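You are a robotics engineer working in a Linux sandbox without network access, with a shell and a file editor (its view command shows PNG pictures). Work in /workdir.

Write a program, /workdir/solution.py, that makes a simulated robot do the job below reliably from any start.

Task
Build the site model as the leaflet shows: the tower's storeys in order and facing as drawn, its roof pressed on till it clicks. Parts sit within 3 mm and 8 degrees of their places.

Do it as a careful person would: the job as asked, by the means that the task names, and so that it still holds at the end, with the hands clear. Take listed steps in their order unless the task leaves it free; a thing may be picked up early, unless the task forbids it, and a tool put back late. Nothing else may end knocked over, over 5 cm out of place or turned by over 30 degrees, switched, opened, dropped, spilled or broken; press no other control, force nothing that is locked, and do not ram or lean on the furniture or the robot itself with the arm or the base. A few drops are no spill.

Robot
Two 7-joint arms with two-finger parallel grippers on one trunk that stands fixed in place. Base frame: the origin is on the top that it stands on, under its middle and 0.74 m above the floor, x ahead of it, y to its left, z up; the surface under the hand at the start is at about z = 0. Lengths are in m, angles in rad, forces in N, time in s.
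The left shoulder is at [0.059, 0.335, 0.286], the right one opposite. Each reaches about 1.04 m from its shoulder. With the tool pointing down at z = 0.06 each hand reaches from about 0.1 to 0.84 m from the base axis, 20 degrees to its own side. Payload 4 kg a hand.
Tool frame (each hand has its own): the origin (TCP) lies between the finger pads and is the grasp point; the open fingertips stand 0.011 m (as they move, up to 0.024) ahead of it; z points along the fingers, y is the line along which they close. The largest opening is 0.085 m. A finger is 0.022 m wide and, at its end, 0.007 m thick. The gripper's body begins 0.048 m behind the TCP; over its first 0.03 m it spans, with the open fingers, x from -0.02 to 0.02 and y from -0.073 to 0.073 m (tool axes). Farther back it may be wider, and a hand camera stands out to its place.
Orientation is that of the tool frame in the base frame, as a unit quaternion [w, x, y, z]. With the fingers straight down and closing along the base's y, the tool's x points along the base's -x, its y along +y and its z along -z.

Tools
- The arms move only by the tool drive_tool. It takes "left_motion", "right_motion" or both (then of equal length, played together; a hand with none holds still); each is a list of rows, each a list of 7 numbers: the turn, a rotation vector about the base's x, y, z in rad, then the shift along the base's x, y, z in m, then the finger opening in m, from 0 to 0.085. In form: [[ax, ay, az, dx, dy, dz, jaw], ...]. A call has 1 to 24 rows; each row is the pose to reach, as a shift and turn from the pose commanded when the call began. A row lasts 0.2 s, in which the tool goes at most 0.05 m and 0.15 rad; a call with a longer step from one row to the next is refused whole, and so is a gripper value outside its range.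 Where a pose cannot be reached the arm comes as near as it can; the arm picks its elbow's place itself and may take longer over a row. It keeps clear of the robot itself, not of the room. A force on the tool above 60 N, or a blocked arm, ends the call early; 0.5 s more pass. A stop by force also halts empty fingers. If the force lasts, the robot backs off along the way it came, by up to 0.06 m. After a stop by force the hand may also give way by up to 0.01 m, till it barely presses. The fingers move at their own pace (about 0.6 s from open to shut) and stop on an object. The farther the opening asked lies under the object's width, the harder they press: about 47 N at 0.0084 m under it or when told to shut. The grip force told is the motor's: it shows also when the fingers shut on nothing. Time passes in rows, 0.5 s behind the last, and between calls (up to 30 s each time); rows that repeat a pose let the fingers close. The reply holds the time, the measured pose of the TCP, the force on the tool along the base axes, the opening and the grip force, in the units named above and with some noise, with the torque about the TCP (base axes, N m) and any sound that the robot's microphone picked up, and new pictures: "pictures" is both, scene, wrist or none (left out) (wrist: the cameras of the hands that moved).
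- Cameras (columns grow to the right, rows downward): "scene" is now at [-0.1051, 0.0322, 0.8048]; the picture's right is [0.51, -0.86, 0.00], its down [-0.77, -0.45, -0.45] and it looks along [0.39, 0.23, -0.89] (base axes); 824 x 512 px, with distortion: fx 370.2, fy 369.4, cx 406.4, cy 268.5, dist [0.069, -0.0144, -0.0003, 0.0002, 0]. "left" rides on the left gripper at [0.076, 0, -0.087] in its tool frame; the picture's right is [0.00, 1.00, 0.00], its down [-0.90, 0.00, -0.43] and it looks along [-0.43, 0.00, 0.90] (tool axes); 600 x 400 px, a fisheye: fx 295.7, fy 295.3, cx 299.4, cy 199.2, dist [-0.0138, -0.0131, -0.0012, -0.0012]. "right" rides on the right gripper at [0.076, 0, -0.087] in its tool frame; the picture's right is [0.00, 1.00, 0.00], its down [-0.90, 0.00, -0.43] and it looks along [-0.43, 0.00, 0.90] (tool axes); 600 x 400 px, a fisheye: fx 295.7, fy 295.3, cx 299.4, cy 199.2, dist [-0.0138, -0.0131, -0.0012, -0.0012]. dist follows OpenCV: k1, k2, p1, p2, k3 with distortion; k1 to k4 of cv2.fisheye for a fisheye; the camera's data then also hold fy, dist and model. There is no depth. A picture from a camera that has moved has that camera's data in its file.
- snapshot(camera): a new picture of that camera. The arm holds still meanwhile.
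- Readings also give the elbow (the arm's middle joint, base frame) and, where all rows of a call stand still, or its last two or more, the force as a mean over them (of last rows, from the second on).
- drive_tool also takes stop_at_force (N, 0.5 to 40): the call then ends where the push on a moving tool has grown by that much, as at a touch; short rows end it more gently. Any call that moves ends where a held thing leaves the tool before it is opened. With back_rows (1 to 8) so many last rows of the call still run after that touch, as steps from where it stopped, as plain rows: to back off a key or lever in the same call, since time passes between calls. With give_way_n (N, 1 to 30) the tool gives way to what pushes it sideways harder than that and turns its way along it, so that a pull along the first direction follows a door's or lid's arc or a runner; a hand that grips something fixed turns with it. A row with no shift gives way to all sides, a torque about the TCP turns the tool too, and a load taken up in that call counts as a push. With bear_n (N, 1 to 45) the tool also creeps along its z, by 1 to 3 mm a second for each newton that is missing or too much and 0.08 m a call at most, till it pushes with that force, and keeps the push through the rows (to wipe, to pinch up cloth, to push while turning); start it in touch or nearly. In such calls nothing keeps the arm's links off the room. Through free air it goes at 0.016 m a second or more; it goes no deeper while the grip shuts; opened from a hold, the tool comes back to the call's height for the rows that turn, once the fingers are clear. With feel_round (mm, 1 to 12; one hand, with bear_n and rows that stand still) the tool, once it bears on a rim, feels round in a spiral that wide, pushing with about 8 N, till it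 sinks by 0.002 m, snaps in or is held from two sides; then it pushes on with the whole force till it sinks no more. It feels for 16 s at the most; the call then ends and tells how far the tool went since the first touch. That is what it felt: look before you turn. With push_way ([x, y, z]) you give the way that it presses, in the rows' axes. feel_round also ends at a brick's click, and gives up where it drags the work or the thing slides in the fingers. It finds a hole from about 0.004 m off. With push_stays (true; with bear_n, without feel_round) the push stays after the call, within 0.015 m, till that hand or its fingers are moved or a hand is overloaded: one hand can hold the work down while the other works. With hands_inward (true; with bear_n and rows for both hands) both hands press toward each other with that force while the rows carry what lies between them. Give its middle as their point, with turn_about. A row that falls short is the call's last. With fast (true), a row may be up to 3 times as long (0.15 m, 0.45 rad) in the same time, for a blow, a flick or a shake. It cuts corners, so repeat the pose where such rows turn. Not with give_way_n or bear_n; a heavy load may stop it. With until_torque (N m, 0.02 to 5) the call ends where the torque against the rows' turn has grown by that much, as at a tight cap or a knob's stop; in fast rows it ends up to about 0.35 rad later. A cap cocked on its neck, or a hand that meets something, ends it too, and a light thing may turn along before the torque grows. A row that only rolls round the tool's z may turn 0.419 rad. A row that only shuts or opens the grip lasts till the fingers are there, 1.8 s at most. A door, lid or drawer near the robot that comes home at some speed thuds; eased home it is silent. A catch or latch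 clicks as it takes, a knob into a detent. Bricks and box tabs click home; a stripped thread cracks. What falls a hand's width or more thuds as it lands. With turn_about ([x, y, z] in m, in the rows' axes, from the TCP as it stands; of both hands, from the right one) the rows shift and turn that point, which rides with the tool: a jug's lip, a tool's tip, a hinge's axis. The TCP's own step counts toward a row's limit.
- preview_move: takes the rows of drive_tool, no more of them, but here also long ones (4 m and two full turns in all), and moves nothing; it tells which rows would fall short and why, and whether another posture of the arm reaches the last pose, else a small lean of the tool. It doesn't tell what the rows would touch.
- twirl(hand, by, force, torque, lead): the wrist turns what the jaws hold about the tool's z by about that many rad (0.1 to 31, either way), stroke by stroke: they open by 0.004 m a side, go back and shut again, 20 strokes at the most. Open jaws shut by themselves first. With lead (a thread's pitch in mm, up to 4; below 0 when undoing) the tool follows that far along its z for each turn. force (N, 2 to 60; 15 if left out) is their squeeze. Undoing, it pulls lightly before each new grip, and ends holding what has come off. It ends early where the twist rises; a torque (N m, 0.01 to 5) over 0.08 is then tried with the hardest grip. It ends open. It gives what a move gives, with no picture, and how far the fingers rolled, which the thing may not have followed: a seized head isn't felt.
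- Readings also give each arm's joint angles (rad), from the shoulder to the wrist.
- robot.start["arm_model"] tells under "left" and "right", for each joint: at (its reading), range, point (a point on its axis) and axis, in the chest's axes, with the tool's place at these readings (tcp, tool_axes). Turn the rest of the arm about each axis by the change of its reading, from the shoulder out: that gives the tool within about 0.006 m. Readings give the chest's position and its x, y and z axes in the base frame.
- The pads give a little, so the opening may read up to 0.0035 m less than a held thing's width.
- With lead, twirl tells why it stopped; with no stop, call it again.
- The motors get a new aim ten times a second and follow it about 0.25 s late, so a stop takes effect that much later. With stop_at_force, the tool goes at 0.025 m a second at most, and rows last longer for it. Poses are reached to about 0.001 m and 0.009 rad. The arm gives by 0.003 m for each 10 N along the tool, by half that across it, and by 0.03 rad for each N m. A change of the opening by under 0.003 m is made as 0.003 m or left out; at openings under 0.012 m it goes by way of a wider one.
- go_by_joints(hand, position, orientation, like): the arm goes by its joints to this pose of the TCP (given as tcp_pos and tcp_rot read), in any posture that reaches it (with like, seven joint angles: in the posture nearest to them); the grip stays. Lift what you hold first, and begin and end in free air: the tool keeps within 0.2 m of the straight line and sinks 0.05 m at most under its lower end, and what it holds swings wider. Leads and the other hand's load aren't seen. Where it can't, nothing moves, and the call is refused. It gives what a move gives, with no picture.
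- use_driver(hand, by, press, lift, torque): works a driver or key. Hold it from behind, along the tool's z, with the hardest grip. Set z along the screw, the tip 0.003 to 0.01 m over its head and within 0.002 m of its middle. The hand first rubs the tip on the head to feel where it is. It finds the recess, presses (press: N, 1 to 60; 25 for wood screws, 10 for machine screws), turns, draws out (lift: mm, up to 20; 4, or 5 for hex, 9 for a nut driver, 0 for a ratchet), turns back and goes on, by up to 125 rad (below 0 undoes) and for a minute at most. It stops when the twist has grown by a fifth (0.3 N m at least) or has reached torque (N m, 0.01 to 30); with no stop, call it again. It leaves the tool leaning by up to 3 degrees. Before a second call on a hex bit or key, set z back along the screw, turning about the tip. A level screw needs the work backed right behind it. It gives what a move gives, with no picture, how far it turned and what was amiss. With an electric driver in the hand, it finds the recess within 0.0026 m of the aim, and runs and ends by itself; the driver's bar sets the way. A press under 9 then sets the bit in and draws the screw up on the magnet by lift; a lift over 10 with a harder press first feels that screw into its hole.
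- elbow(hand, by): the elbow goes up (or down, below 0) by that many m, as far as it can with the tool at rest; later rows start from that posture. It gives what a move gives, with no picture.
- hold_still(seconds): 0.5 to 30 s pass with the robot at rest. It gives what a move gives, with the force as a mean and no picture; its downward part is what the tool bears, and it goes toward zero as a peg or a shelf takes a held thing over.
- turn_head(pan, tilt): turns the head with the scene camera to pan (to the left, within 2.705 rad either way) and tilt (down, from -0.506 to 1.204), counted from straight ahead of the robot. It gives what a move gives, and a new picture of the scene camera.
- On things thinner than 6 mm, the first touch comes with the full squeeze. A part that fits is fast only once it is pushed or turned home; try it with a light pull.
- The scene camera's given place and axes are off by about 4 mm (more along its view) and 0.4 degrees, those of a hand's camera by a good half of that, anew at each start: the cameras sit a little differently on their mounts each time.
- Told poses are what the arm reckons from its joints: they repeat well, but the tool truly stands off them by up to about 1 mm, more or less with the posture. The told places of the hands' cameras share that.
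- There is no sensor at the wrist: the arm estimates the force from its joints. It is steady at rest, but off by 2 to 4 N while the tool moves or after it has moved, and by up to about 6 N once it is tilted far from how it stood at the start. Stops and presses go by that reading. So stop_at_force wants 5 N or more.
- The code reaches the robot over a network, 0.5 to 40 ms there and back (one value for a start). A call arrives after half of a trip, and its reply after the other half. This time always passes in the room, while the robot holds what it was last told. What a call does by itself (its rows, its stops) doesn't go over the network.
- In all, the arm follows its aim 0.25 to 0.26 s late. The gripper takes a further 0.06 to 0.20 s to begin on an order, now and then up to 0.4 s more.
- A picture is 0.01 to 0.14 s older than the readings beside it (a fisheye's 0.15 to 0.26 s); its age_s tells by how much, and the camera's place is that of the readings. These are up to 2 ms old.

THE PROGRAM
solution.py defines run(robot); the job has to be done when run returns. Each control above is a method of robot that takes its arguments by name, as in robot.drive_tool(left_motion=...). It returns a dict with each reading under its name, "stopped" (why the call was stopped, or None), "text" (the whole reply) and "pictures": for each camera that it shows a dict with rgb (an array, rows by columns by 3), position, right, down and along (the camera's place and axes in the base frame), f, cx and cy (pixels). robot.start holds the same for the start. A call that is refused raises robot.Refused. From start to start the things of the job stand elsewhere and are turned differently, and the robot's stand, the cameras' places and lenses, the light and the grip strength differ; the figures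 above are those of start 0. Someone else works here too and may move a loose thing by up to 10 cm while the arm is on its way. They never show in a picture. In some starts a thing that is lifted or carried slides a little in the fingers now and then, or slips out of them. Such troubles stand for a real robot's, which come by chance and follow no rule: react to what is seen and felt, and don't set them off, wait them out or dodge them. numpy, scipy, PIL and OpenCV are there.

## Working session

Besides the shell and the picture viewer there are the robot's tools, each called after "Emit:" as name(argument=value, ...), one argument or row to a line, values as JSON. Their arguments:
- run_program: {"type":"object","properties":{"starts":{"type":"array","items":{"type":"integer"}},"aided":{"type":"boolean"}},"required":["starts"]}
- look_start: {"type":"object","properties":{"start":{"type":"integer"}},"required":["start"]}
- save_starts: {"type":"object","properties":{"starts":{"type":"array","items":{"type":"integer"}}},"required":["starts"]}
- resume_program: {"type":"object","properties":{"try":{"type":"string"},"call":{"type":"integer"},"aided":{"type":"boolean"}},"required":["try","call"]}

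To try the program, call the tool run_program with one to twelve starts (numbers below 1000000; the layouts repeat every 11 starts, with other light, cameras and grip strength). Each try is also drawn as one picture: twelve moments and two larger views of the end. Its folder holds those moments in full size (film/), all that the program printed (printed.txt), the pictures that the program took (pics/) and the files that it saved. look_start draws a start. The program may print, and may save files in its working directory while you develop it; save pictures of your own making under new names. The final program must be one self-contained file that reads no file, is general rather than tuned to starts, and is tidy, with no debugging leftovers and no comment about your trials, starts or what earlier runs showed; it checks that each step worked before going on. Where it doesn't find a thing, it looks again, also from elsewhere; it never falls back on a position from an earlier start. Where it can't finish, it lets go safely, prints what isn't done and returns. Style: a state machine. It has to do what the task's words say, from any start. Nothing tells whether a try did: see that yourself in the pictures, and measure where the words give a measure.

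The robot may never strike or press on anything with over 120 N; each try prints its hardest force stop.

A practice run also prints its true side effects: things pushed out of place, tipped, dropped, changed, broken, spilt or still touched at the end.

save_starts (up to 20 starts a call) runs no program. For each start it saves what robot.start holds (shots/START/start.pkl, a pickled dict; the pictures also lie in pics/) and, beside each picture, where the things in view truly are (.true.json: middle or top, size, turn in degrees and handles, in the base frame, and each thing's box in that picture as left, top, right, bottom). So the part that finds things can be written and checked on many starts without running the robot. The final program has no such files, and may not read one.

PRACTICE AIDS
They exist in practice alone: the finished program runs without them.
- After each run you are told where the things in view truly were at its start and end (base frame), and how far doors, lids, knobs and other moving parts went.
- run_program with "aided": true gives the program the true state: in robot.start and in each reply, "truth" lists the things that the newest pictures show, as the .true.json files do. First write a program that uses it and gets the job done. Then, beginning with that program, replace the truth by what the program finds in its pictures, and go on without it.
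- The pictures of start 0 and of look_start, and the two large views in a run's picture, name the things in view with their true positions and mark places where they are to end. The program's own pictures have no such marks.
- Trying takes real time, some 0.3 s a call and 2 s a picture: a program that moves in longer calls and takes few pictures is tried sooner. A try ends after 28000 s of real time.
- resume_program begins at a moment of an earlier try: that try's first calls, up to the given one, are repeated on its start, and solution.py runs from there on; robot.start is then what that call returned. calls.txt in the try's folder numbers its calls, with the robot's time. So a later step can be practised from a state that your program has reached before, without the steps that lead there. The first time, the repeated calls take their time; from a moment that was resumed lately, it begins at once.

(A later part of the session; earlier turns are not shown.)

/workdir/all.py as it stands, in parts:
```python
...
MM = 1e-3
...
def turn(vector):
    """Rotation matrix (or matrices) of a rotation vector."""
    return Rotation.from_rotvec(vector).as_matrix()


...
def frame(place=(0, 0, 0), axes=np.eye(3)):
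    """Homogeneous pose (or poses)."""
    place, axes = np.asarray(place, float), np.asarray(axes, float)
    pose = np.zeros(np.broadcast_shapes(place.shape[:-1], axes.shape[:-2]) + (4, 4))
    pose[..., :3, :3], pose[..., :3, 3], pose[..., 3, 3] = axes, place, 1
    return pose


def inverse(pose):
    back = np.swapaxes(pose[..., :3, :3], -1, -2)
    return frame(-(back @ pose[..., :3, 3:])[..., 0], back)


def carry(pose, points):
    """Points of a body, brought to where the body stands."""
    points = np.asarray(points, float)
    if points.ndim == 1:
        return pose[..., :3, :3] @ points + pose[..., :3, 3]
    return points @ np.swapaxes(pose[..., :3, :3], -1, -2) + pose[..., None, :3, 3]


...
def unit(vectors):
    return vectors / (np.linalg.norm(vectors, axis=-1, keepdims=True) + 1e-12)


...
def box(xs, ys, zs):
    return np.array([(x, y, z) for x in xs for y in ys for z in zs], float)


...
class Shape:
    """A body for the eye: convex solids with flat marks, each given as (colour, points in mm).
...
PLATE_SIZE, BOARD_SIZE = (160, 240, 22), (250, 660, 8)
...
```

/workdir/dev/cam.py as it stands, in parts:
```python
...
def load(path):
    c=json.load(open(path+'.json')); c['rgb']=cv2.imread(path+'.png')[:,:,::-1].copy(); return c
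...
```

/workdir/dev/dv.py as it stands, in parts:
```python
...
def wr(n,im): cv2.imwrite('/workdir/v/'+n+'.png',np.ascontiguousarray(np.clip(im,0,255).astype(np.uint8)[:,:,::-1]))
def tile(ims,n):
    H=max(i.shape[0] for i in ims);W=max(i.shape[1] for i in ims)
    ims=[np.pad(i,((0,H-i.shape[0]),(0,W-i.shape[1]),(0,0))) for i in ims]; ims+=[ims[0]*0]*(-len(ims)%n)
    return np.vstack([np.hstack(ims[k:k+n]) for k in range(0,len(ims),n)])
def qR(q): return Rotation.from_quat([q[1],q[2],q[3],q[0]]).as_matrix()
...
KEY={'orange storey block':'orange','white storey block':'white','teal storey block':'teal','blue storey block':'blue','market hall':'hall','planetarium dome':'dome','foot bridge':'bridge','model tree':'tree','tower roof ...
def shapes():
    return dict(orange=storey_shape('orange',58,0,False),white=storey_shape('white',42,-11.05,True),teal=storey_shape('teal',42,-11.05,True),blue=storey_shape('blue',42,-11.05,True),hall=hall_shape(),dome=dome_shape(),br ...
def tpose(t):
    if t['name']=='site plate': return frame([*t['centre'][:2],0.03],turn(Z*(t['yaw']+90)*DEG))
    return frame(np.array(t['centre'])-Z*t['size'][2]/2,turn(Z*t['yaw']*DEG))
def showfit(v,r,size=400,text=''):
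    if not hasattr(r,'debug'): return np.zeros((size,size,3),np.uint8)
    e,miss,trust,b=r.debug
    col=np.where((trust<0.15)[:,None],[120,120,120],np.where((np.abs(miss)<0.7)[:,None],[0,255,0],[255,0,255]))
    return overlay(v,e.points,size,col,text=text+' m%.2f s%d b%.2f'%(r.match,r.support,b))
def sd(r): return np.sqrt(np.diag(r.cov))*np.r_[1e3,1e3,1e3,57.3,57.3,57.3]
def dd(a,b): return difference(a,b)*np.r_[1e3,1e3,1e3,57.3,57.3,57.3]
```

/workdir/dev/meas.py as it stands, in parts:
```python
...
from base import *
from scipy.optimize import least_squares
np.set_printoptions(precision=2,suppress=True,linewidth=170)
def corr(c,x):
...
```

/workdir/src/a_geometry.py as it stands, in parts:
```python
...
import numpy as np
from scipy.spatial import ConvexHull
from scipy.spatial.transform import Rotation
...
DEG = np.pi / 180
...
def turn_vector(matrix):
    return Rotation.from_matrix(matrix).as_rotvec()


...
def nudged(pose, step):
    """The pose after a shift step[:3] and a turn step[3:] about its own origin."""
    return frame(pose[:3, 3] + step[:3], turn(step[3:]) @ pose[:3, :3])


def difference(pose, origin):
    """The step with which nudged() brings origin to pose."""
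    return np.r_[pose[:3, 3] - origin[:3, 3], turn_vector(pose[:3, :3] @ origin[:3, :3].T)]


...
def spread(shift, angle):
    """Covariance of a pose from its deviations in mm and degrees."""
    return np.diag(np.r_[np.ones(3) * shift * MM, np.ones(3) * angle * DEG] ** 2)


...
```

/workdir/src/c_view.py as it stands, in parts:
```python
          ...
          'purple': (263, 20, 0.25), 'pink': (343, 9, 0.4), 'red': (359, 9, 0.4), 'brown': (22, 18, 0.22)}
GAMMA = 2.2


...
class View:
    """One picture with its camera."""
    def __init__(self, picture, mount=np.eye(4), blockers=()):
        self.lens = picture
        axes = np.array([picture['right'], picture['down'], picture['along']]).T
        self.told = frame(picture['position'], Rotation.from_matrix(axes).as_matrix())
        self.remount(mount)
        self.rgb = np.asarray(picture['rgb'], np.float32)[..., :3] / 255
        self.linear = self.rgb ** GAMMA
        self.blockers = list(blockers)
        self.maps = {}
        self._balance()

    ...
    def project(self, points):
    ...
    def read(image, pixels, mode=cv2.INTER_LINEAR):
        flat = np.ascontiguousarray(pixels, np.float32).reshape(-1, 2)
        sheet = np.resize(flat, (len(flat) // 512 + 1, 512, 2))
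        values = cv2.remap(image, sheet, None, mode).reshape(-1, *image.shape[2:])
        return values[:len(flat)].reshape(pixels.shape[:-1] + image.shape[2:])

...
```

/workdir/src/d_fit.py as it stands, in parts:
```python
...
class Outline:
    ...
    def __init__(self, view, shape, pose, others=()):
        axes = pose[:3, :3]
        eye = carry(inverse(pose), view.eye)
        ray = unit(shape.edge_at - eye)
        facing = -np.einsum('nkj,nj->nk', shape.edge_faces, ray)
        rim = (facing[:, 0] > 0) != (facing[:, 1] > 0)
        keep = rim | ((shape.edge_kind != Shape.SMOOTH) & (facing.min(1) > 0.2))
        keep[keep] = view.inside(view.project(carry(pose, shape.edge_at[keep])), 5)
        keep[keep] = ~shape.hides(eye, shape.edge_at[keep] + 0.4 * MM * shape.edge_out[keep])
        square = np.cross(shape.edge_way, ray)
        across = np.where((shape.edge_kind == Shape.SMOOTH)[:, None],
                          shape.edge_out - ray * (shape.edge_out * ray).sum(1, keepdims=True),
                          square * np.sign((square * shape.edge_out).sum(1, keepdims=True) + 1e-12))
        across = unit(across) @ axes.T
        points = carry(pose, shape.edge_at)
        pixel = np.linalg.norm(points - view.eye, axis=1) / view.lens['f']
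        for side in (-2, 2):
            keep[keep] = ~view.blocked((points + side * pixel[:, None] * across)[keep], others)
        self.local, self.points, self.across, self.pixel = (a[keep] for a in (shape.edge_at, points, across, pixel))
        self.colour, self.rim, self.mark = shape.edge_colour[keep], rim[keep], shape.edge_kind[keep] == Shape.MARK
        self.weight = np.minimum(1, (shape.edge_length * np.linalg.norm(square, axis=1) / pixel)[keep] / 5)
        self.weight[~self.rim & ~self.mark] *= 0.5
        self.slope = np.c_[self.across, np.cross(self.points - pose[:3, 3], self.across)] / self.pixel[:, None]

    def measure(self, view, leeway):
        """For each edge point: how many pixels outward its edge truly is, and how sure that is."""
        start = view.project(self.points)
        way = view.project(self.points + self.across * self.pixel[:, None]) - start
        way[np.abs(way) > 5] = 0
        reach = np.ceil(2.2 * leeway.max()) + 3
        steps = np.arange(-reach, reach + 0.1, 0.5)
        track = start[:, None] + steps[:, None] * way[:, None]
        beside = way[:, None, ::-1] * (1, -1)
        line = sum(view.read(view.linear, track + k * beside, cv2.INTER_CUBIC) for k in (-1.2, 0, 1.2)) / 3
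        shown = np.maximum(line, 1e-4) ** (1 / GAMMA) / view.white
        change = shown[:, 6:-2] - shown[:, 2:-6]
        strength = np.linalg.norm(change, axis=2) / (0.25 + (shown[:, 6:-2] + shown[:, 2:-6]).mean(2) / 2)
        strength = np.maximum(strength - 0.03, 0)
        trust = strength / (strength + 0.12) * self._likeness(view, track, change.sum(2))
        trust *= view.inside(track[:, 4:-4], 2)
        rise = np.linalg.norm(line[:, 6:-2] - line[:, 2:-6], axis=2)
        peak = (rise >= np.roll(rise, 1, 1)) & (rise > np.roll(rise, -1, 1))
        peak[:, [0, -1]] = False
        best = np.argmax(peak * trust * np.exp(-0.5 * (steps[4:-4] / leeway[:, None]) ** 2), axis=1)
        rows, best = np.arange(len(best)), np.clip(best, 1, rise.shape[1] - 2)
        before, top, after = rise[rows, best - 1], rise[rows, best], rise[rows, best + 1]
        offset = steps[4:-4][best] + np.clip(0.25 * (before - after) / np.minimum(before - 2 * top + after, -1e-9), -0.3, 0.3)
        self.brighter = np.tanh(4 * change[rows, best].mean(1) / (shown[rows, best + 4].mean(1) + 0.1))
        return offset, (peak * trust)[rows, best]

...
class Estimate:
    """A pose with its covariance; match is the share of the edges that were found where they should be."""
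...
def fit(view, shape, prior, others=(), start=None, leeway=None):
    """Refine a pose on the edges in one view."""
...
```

View /workdir/v/a.png

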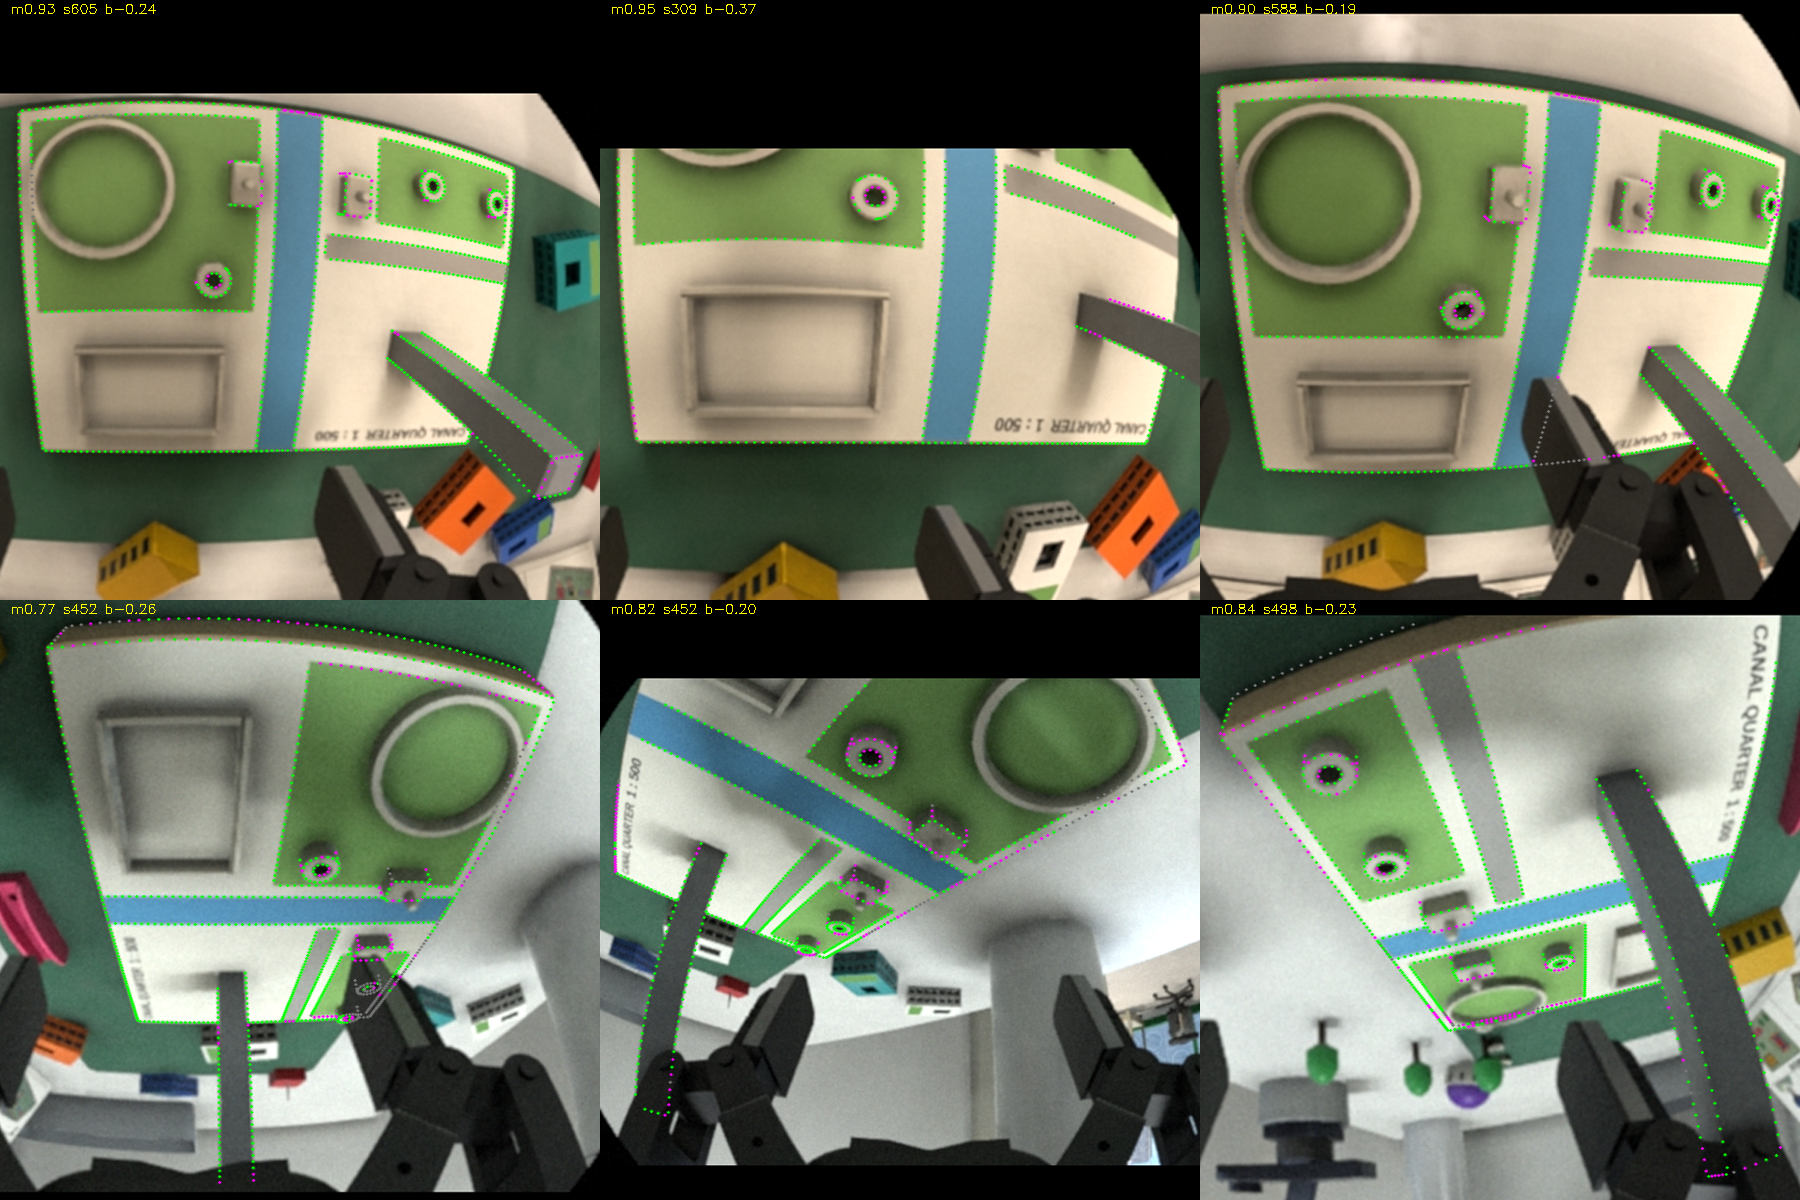

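```bash
cd /workdir; python3 - <<'E'
s=open('src/c_view.py').read()
s=s.replace("GAMMA = 2.2\n","").replace("        self.linear = self.rgb ** GAMMA\n","")
open('src/c_view.py','w').write(s)
s=open('src/d_fit.py').read()
s=s.replace("""        line = sum(view.read(view.linear, track + k * beside, cv2.INTER_CUBIC) for k in (-1.2, 0, 1.2)) / 3
        shown = np.maximum(line, 1e-4) ** (1 / GAMMA) / view.white
        change = shown[:, 6:-2] - shown[:, 2:-6]
        strength = np.linalg.norm(change, axis=2) / (0.25 + (shown[:, 6:-2] + shown[:, 2:-6]).mean(2) / 2)
        strength = np.maximum(strength - 0.03, 0)
""","""        line = sum(view.read(view.rgb, track + k * beside, cv2.INTER_CUBIC) for k in (-1.2, 0, 1.2)) / (3 * view.white)
        change = line[:, 6:-2] - line[:, 2:-6]
        rise = np.linalg.norm(change, axis=2)
        strength = np.maximum(rise / (0.25 + line[:, 4:-4].mean(2)) - 0.03, 0)
""").replace("        rise = np.linalg.norm(line[:, 6:-2] - line[:, 2:-6], axis=2)\n","").replace("shown[rows, best + 4]","line[rows, best + 4]")
open('src/d_fit.py','w').write(s)
E
cat > src/e_hand.py <<'E'


# ------------------------------------------------------------------ room for the hand

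class Blocks:
    """Rounded boxes: poses, half sizes of their cores, and the radii by which the cores are padded."""

    def __init__(self, poses, halves, radii):
        self.poses, self.halves, self.radii = poses, halves, radii

    @classmethod
    def of(cls, xs, ys, zs, radius=0.0, pose=np.eye(4)):
        """One block from its outer measures in mm."""
        low, high = np.sort([xs, ys, zs], axis=1).T * MM
        halves = np.maximum((high - low) / 2 - radius * MM, 0)
        return cls((pose @ frame((low + high) / 2))[None], halves[None], np.array([radius * MM]))

    @classmethod
    def rod(cls, start, end, radius):
        """Capsules between points, in m."""
        start, end = np.atleast_2d(start, end)
        way = unit(end - start + 1e-9)
        side = unit(np.cross(way, (0.36, 0.48, 0.8)))
        poses = frame((start + end) / 2, np.stack([side, np.cross(way, side), way], -1))
        return cls(poses, np.linalg.norm(end - start, axis=1)[:, None] / 2 * Z, np.ones(len(start)) * radius)

    def __add__(self, other):
        return Blocks(np.concatenate([self.poses, other.poses]), np.concatenate([self.halves, other.halves]),
                      np.concatenate([self.radii, other.radii]))

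    def __getitem__(self, rows):
        return Blocks(self.poses[rows], self.halves[rows], self.radii[rows])

    def at(self, pose, margin=0.0):
        """The blocks at one pose, or at each of many, padded by a margin."""
        poses = (pose[..., None, :, :] @ self.poses).reshape(-1, 4, 4)
        copies = len(poses) // len(self.poses)
        return Blocks(poses, np.tile(self.halves, (copies, 1)), np.tile(self.radii, copies) + margin)

    def gaps(self, other, far=0.03):
        """For each block a lower bound of its distance to the other blocks, far at the most."""
        gaps = np.full(len(self.poses), far)
        size = np.linalg.norm(self.halves, axis=1) + self.radii
        for pose, half, radius in zip(other.poses, other.halves, other.radii):
            middle = (self.poses[:, :3, 3] - pose[:3, 3]) @ pose[:3, :3]
            outward = middle - np.clip(middle, -half, half)
            near = np.flatnonzero(np.linalg.norm(outward, axis=1) - size - radius < gaps)
            if len(near) == 0:
                continue
            own = np.swapaxes(self.poses[near, :3, :3], 1, 2) @ pose[:3, :3]
            middle, halves = middle[near], self.halves[near]
            reach = np.clip(-np.einsum('nij,nj->ni', own, middle), -halves, halves)
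            nearest = middle + np.einsum('ni,nij->nj', reach, own)
            ways = unit(np.concatenate([
                own, np.broadcast_to(np.eye(3), own.shape), np.cross(own[:, :, None], np.eye(3)).reshape(-1, 9, 3) + 1e-9,
                outward[near, None] + 1e-9, (nearest - np.clip(nearest, -half, half))[:, None] + 1e-9], axis=1))
            apart = (np.abs(np.einsum('nkj,nj->nk', ways, middle)) - np.abs(ways) @ half
                     - np.einsum('nki,ni->nk', np.abs(ways @ np.swapaxes(own, 1, 2)), halves))
            gaps[near] = np.minimum(gaps[near], apart.max(1) - self.radii[near] - radius)
        return gaps

    def shape(self, colour='dark'):
        corners = box((-1, 1), (-1, 1), (-1, 1))
        return Shape([(colour, carry(pose, corners * (half + radius)) / MM)
                      for pose, half, radius in zip(self.poses, self.halves, self.radii)], pitch=30)


WIDEST = 0.085
CAMERA = np.array([0.076, 0, -0.087])


def fingertip(opening):
    """How far the fingertips stand ahead of the TCP; they advance as the fingers close."""
    return np.sqrt(57.5 ** 2 - (opening / MM / 2 - 5.7) ** 2) * MM - 0.033


def hand_blocks(opening):
    """The hand in its tool frame: first the four blocks of the fingertips, then linkage, body and camera."""
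    inner, tip = opening / MM / 2, fingertip(opening) / MM

    def link(start, end, width, thickness):
        way = np.subtract(end, start)
        pose = frame(np.r_[0, start] * MM, turn(-X * np.arctan2(*way)))
        return Blocks.of((-width / 2, width / 2), (-thickness / 2, thickness / 2), (-5, np.hypot(*way) + 5), 3, pose)

    swing = np.arctan2(37, 44) - np.arctan2(inner - 5.7, tip + 33) - 0.12
    crank = (30.6 + 31.7 * np.cos(swing), -83.5 + 31.7 * np.sin(swing))
    tips = Blocks.of((-11, 11), (inner, inner + 8), (tip - 38, tip)) + Blocks.of(
        (-11, 11), (inner + 4, inner + 14), (tip - 40, tip - 5), 2)
    links = (link((13, -77.5), (inner + 7.5, tip - 44.5), 39, 12) + link(crank, (inner + 25.5, tip - 51), 30, 14)
             + link((inner + 8, tip - 42), (inner + 25, tip - 50), 28, 14) + link((30.6, -83.5), crank, 30, 16))
    mirror = frame(axes=turn(Z * np.pi))
    return (tips + tips.at(mirror) + links + links.at(mirror)
            + Blocks.of((-20, 20), (-36, 36), (-100, -60), 4) + Blocks.of((-31, 31), (-40, 40), (-112, -74), 14)
            + Blocks.of((-40, 40), (-42, 42), (-170, -80), 38) + Blocks.of((-57, -25), (-17, 17), (-121, -83), 2)
            + Blocks.of((61, 100), (-15, 15), (-117, -78), 4) + Blocks.of((30, 75), (-12, 12), (-125, -100), 2)
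            + Blocks.of((20, 83), (-47, 47), (-173, -129), 10) + Blocks.rod(-0.17 * Z, -0.31 * Z, 0.048))


def hand_shape(opening):
    """What of the hand its own camera sees."""
    return hand_blocks(opening)[:14].at(np.eye(4), 1.2 * MM * (np.arange(14) >= 2) * (np.arange(14) != 2)).shape()
E
sed -i 's/    return hand_blocks(opening)\[:14\].*/    return hand_blocks(opening)[:14].at(np.eye(4), MM * np.r_[0, 1, 0, np.ones(11)]).shape()/' src/e_hand.py
cat >> dev/dv.py <<'E'
CAMF=frame(CAMERA,np.array([[0,1,0],[-0.9028,0,-0.43],[-0.43,0,0.9028]]).T) if 'CAMERA' in dir() else None
def wire(v,B,im,col=(255,255,0)):
    c=box((-1,1),(-1,1),(-1,1))
    for p,h,r in zip(B.poses,B.halves,B.radii):
        P=carry(p,c*(h+r*0.8))
        for i in range(8):
            for j in range(i):
                if bin(i^j).count('1')==1:
                    u=v.project(np.linspace(P[i],P[j],8)); u=u[u[:,0]>-999]
                    if len(u)>1: cv2.polylines(im,[(u*16).astype(np.int32)],False,col,1,cv2.LINE_AA,4)
    return im
E
cat > /tmp/t.py <<'E'
exec(open('/workdir/dev/dv.py').read())
L=pickle.load(open('/workdir/runs/008_start64/log.pkl','rb'))
ims=[]
for i in (0,2,22,26,36,6,8,18,42):
    tg,c,r=L[i]; pr=L[i+1][2]; v=View(r['pictures'][c]); h='right'
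    T=frame(pr[h+'_tcp_pos'],qR(pr[h+'_tcp_rot'])); w=pr[h+'_opening']
    if c==h: print(inverse(T)@v.pose); T=v.pose@inverse(CAMF)
    im=np.clip(v.rgb**0.6*255,0,255).astype(np.uint8)
    B=hand_blocks(w); ims.append(wire(v,(B[:14] if c==h else B).at(T),im))
wr('a',tile(ims,3))
E
python3 /tmp/t.py | tail -4
```

```text
[[ 0.   -0.9  -0.43  0.08]
 [ 1.    0.    0.   -0.  ]
 [-0.   -0.43  0.9  -0.09]
 [ 0.    0.    0.    1.  ]]
```

View /workdir/v/a.png

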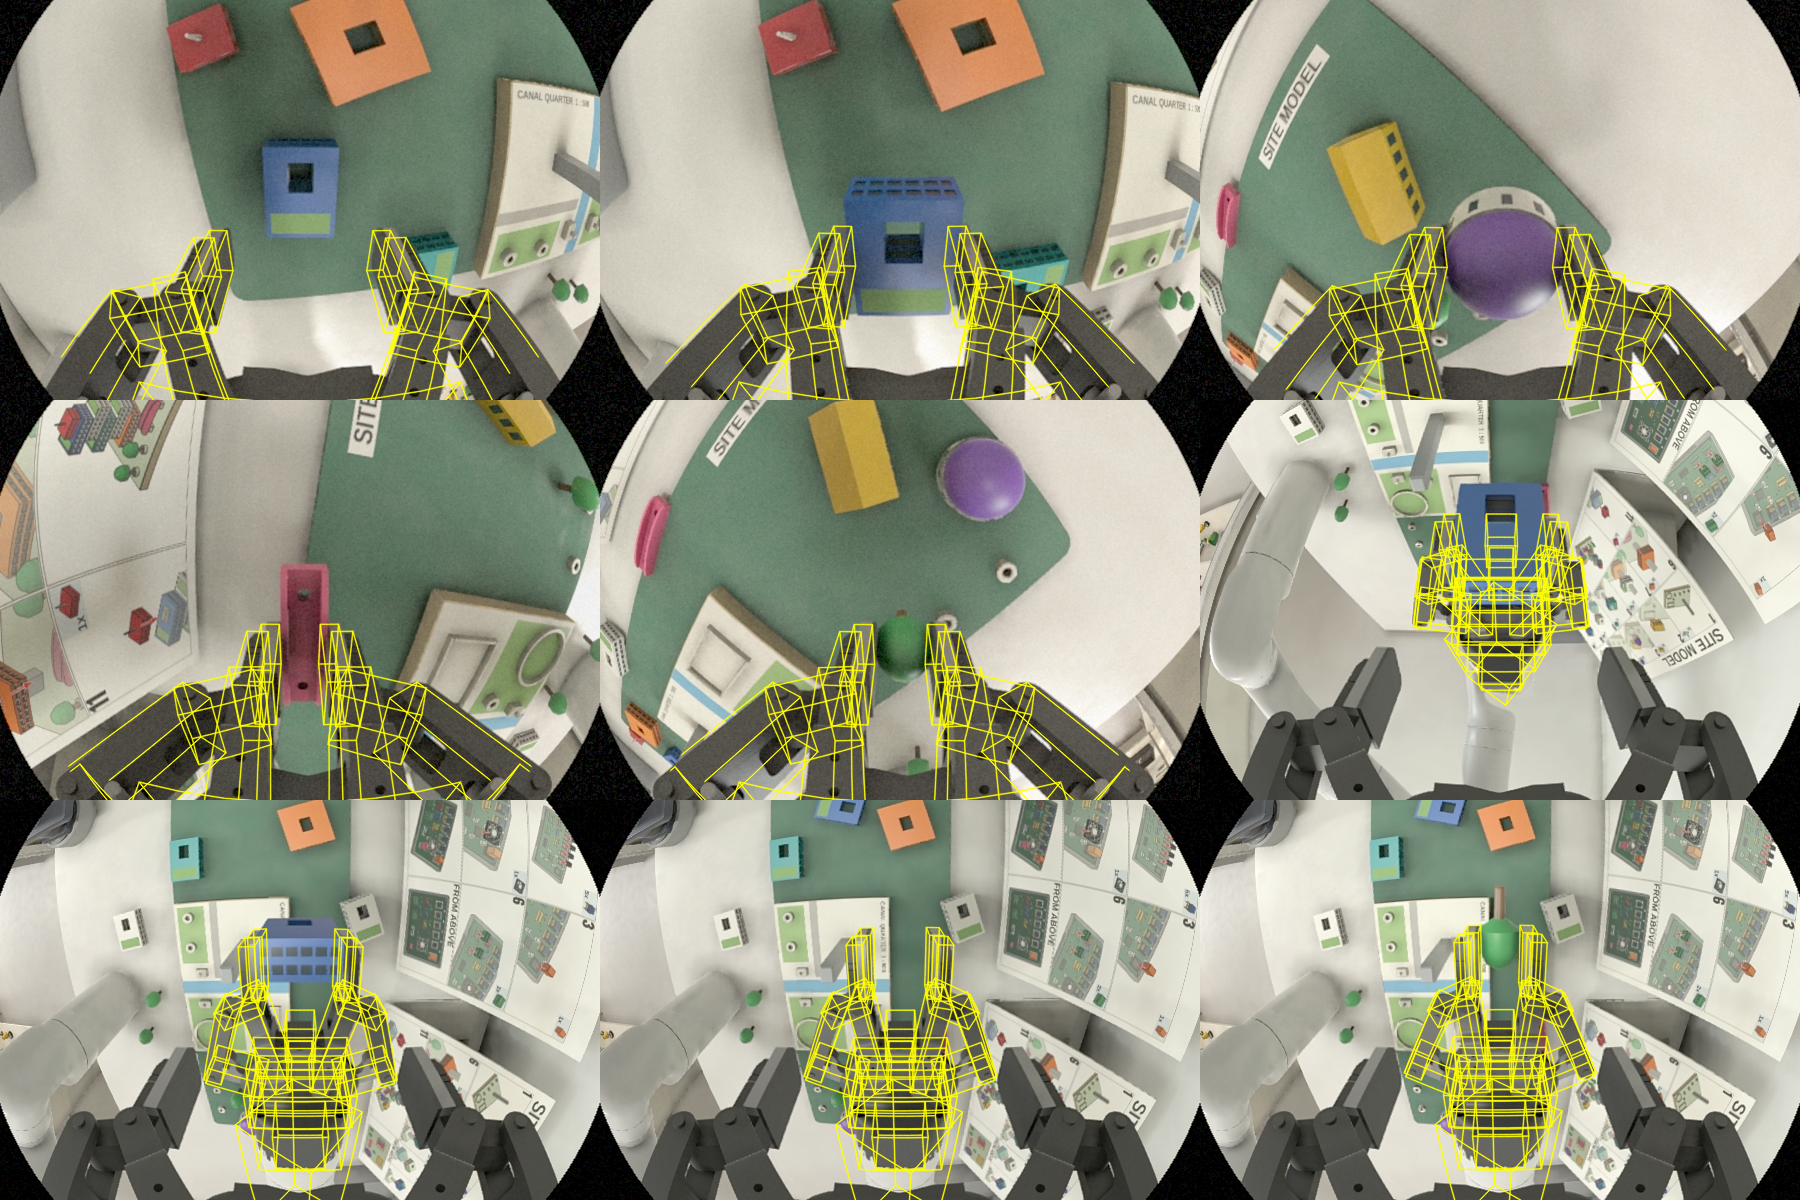

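```bash
cd /workdir; python3 - <<'E'
s=open('src/e_hand.py').read()
s=s.replace("+ Blocks.of((-20, 20), (-36, 36), (-100, -60), 4) + Blocks.of((-31, 31), (-40, 40), (-112, -74), 14)","+ Blocks.of((-20, 20), (-19, 19), (-80, -50), 2) + Blocks.of((-32, 32), (-22, 22), (-100, -59), 2)\n            + Blocks.of((-33, 33), (-40, 40), (-112, -70), 12)")
open('src/e_hand.py','w').write(s)
s=open('src/a_geometry.py').read()
s=s.replace("from scipy.spatial import","from scipy.optimize import least_squares\nfrom scipy.spatial import")
open('src/a_geometry.py','w').write(s)
E
cat >> src/d_fit.py <<'E'


def calibrate(views, estimates):
    """How the hand's camera truly sits on its mount, and the plate's pose, from several fits of the plate."""
    seen = [inverse(view.pose) @ estimate.pose for view, estimate in zip(views, estimates)]
    weights = [np.linalg.cholesky(np.linalg.inv(estimate.cov + spread(0.4, 0.1))).T for estimate in estimates]
    first = estimates[0].pose

    def misfit(x):
        mount, plate = nudged(np.eye(4), x[:6]), nudged(first, x[6:])
        return np.concatenate([w @ difference(view.told @ mount @ pose, plate) for view, pose, w in zip(views, seen, weights)]
                              + [x[:3] / (3 * MM), x[3:6] / (0.35 * DEG), plate[:2, 2] / (0.1 * DEG),
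                                 [(plate[2, 3] - (PLATE_SIZE[2] + BOARD_SIZE[2]) * MM) / (1.5 * MM)]])

    best = least_squares(misfit, np.zeros(12), x_scale=MM, loss='soft_l1', f_scale=2).x
    return nudged(np.eye(4), best[:6]), nudged(first, best[6:])
E
cat > /tmp/t.py <<'E'
exec(open('/workdir/dev/dv.py').read())
S=shapes(); out=[]
for f in ('004_start4','005_start11','008_start64'):
    L=pickle.load(open('/workdir/runs/'+f+'/log.pkl','rb')); V=[];E=[]; h='left' if '11' in f else 'right'
    items=[]
    for i,(tg,c,r) in enumerate(L):
        if tg=='pose' or not r.get('pictures') or c!=h: continue
        if f=='004_start4' and i>17: break
        w=L[i+1][2][h+'_opening'] if i+1<len(L) and L[i+1][0]=='pose' else 0.085
        v=View(r['pictures'][c]); v.blockers=[(hand_shape(w),v.pose@inverse(CAMF))]; items.append((tg,v,r['truth'],w))
        T=[t for t in r['truth'] if t['name']=='site plate']
        if not T or 'roof' in tg and '64' in f: continue
        e=fit(v,S['plate'],Estimate(tpose(T[0]),spread(4,1)))
        if e.support>100 and e.match>0.6: V.append(v);E.append(e)
    M,P=calibrate(V,E); print(f,len(V),'mount',dd(M,np.eye(4)),'plate',P[:3,3]*1e3,turn_vector(P[:3,:3])/DEG)
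    R=np.array([dd(v.told@M@inverse(v.pose)@e.pose,P) for v,e in zip(V,E)]); print(' res sd',R.std(0),'max',np.abs(R).max(0))
    out.append((f,M,P,[(tg,v.lens,T,w) for tg,v,T,w in items]))
pickle.dump(out,open('/workdir/dev/old.pkl','wb'))
ims=[]
for f,M,P,items in out:
    for tg,pic,T,w in items:
        name=tg.replace('pre ','').replace('held ','')
        if name not in KEY: continue
        v=View(pic,M); v.blockers=[(hand_shape(w),v.told@inverse(CAMF))]
        c=[t for t in T if t['name']==name]
        if not c: continue
        t=min(c,key=lambda t:np.linalg.norm(v.project(np.array(t['centre']))-(300,200)))
        if t['tilt']>3: continue
        p=tpose(t); e=fit(v,S[KEY[name]],Estimate(p,spread(3,4)))
        print(f[-2:],tg[:16].ljust(16),dd(e.pose,p),sd(e),round(e.match,2)); ims.append(showfit(v,e,400,tg[:12]))
wr('a',tile(ims[:20],5)); wr('b',tile(ims[20:40],5)) if len(ims)>20 else 0
E
python3 /tmp/t.py
```

```text
004_start4 16 mount [-2.05  1.63  0.43 -0.1  -0.04 -0.07] plate [ 286.7  -200.5    29.96] [ 0.01  0.12 -0.03]
 res sd [0.2  0.42 0.69 0.13 0.17 0.1 ] max [0.48 0.81 1.74 0.31 0.43 0.41]
005_start11 23 mount [ 1.68 -0.02  2.74 -0.18  0.   -0.1 ] plate [286.16 299.65  29.05] [-0.05  0.17 -0.04]
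 res sd [0.67 0.83 0.55 0.11 0.16 0.1 ] max [1.56 2.02 1.23 0.21 0.36 0.23]
008_start64 3 mount [-2.38  1.91 -1.34  0.08 -0.1   0.16] plate [ 287.45 -299.85   29.51] [-0.01 -0.03 -0.27]
 res sd [0.13 0.12 0.18 0.18 0.06 0.25] max [0.35 0.19 0.37 0.22 0.2  0.34]
11 white storey blo [-0.07 -0.1   0.77 -0.09  0.31 -0.06] [0.12 0.16 0.18 0.23 0.34 0.21] 0.97
11 white storey blo [ 1.   -1.13  1.64 -0.01 -0.02 -0.05] [0.19 0.24 0.25 0.69 0.35 0.15] 0.89
11 white storey blo [ 0.47 -0.27  1.15 -0.29  0.34 -0.  ] [0.12 0.16 0.18 0.32 0.22 0.15] 0.83
11 market hall      [-0.26 -0.65  0.77  1.08  0.71  0.71] [0.23 0.2  0.24 0.28 0.49 0.37] 0.95
11 market hall      [ 0.19  0.39  1.45 -0.41 -0.44  0.76] [0.25 0.17 0.35 0.33 0.6  0.27] 0.94
11 market hall      [ 0.73 -0.25  1.38  0.7  -0.42  0.38] [0.39 0.27 0.65 0.71 0.71 0.19] 0.93
11 foot bridge      [-0.5  -2.17  2.33 -1.06 -0.19  0.13] [0.13 0.42 0.65 0.5  0.57 0.13] 0.84
11 foot bridge      [-0.02 -0.14  1.36  2.28 -0.28  0.11] [0.14 0.3  0.88 1.08 0.62 0.13] 0.77
11 foot bridge      [ 0.53 -0.67  1.62 -0.47 -1.25  0.22] [0.12 0.1  0.53 1.56 0.54 0.27] 0.8
11 model tree       [-0.07 -0.27  0.11  0.97 -0.76 -0.11] [0.8  1.11 0.96 2.35 1.47 3.59] 0.74
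11 model tree       [-1.09 -0.38 -0.23  0.03  1.72 -0.14] [1.24 0.49 1.59 0.92 1.18 3.75] 0.93
11 tower roof       [ 0.1   0.19  1.79  0.67 -0.19 -0.37] [0.18 0.44 0.59 0.73 0.64 0.5 ] 0.91
11 tower roof       [ 0.37 -1.4   1.69 -0.66  0.53 -0.52] [0.28 0.24 0.55 0.76 0.81 0.43] 0.91
11 tower roof       [ 0.44 -0.17  1.07  1.17 -0.72 -0.71] [0.39 0.35 0.62 0.78 0.72 0.53] 0.79
64 pre blue storey  [ 3.56  1.37  2.25  0.12 -0.38 -0.2 ] [0.26 0.3  0.41 0.84 0.48 0.24] 0.85
64 held blue storey [ 3.49  0.39  2.53  0.2  -0.36 -0.91] [0.13 0.14 0.16 0.37 0.21 0.17] 0.93
64 pre market hall  [ 3.37  0.5   1.81  0.39 -0.11 -0.7 ] [0.37 0.33 0.89 0.58 0.47 0.23] 0.99
64 held market hall [ 3.6   0.61  1.76  0.01 -0.27 -0.55] [0.35 0.33 0.81 0.57 0.44 0.24] 0.97
64 pre planetarium  [ 2.82 -0.57  2.27  0.36  1.32  0.15] [0.4  0.35 0.94 1.12 1.29 3.31] 0.81
64 held planetarium [ 2.96  0.26  2.02  1.99 -1.27 -0.22] [0.19 0.18 0.28 0.65 0.73 2.87] 0.66
64 pre foot bridge  [ 2.53 -2.42  2.04  0.27 -1.58 -0.73] [0.19 0.5  1.28 1.26 0.86 0.19] 0.83
64 held foot bridge [ 1.95 -1.85  3.16 -0.61 -0.34 -0.7 ] [0.19 0.26 0.42 0.46 0.75 0.19] 0.91
64 pre model tree   [ 2.15 -0.08  0.6   0.11  0.47 -0.01] [1.21 1.22 1.77 2.47 2.33 3.81] 0.78
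64 held model tree  [ 2.63  0.87  0.09  1.72  0.28 -0.15] [0.57 0.53 0.95 0.87 0.89 3.64] 0.74
64 pre tower roof   [-0.43  1.74  1.35 -2.57  0.9  -0.1 ] [0.44 0.68 1.69 2.46 1.79 0.6 ] 0.93
64 held tower roof  [ 0.17  1.13  0.68 -4.58 -1.1  -0.08] [0.38 0.43 1.77 1.5  1.41 0.65] 0.92
```

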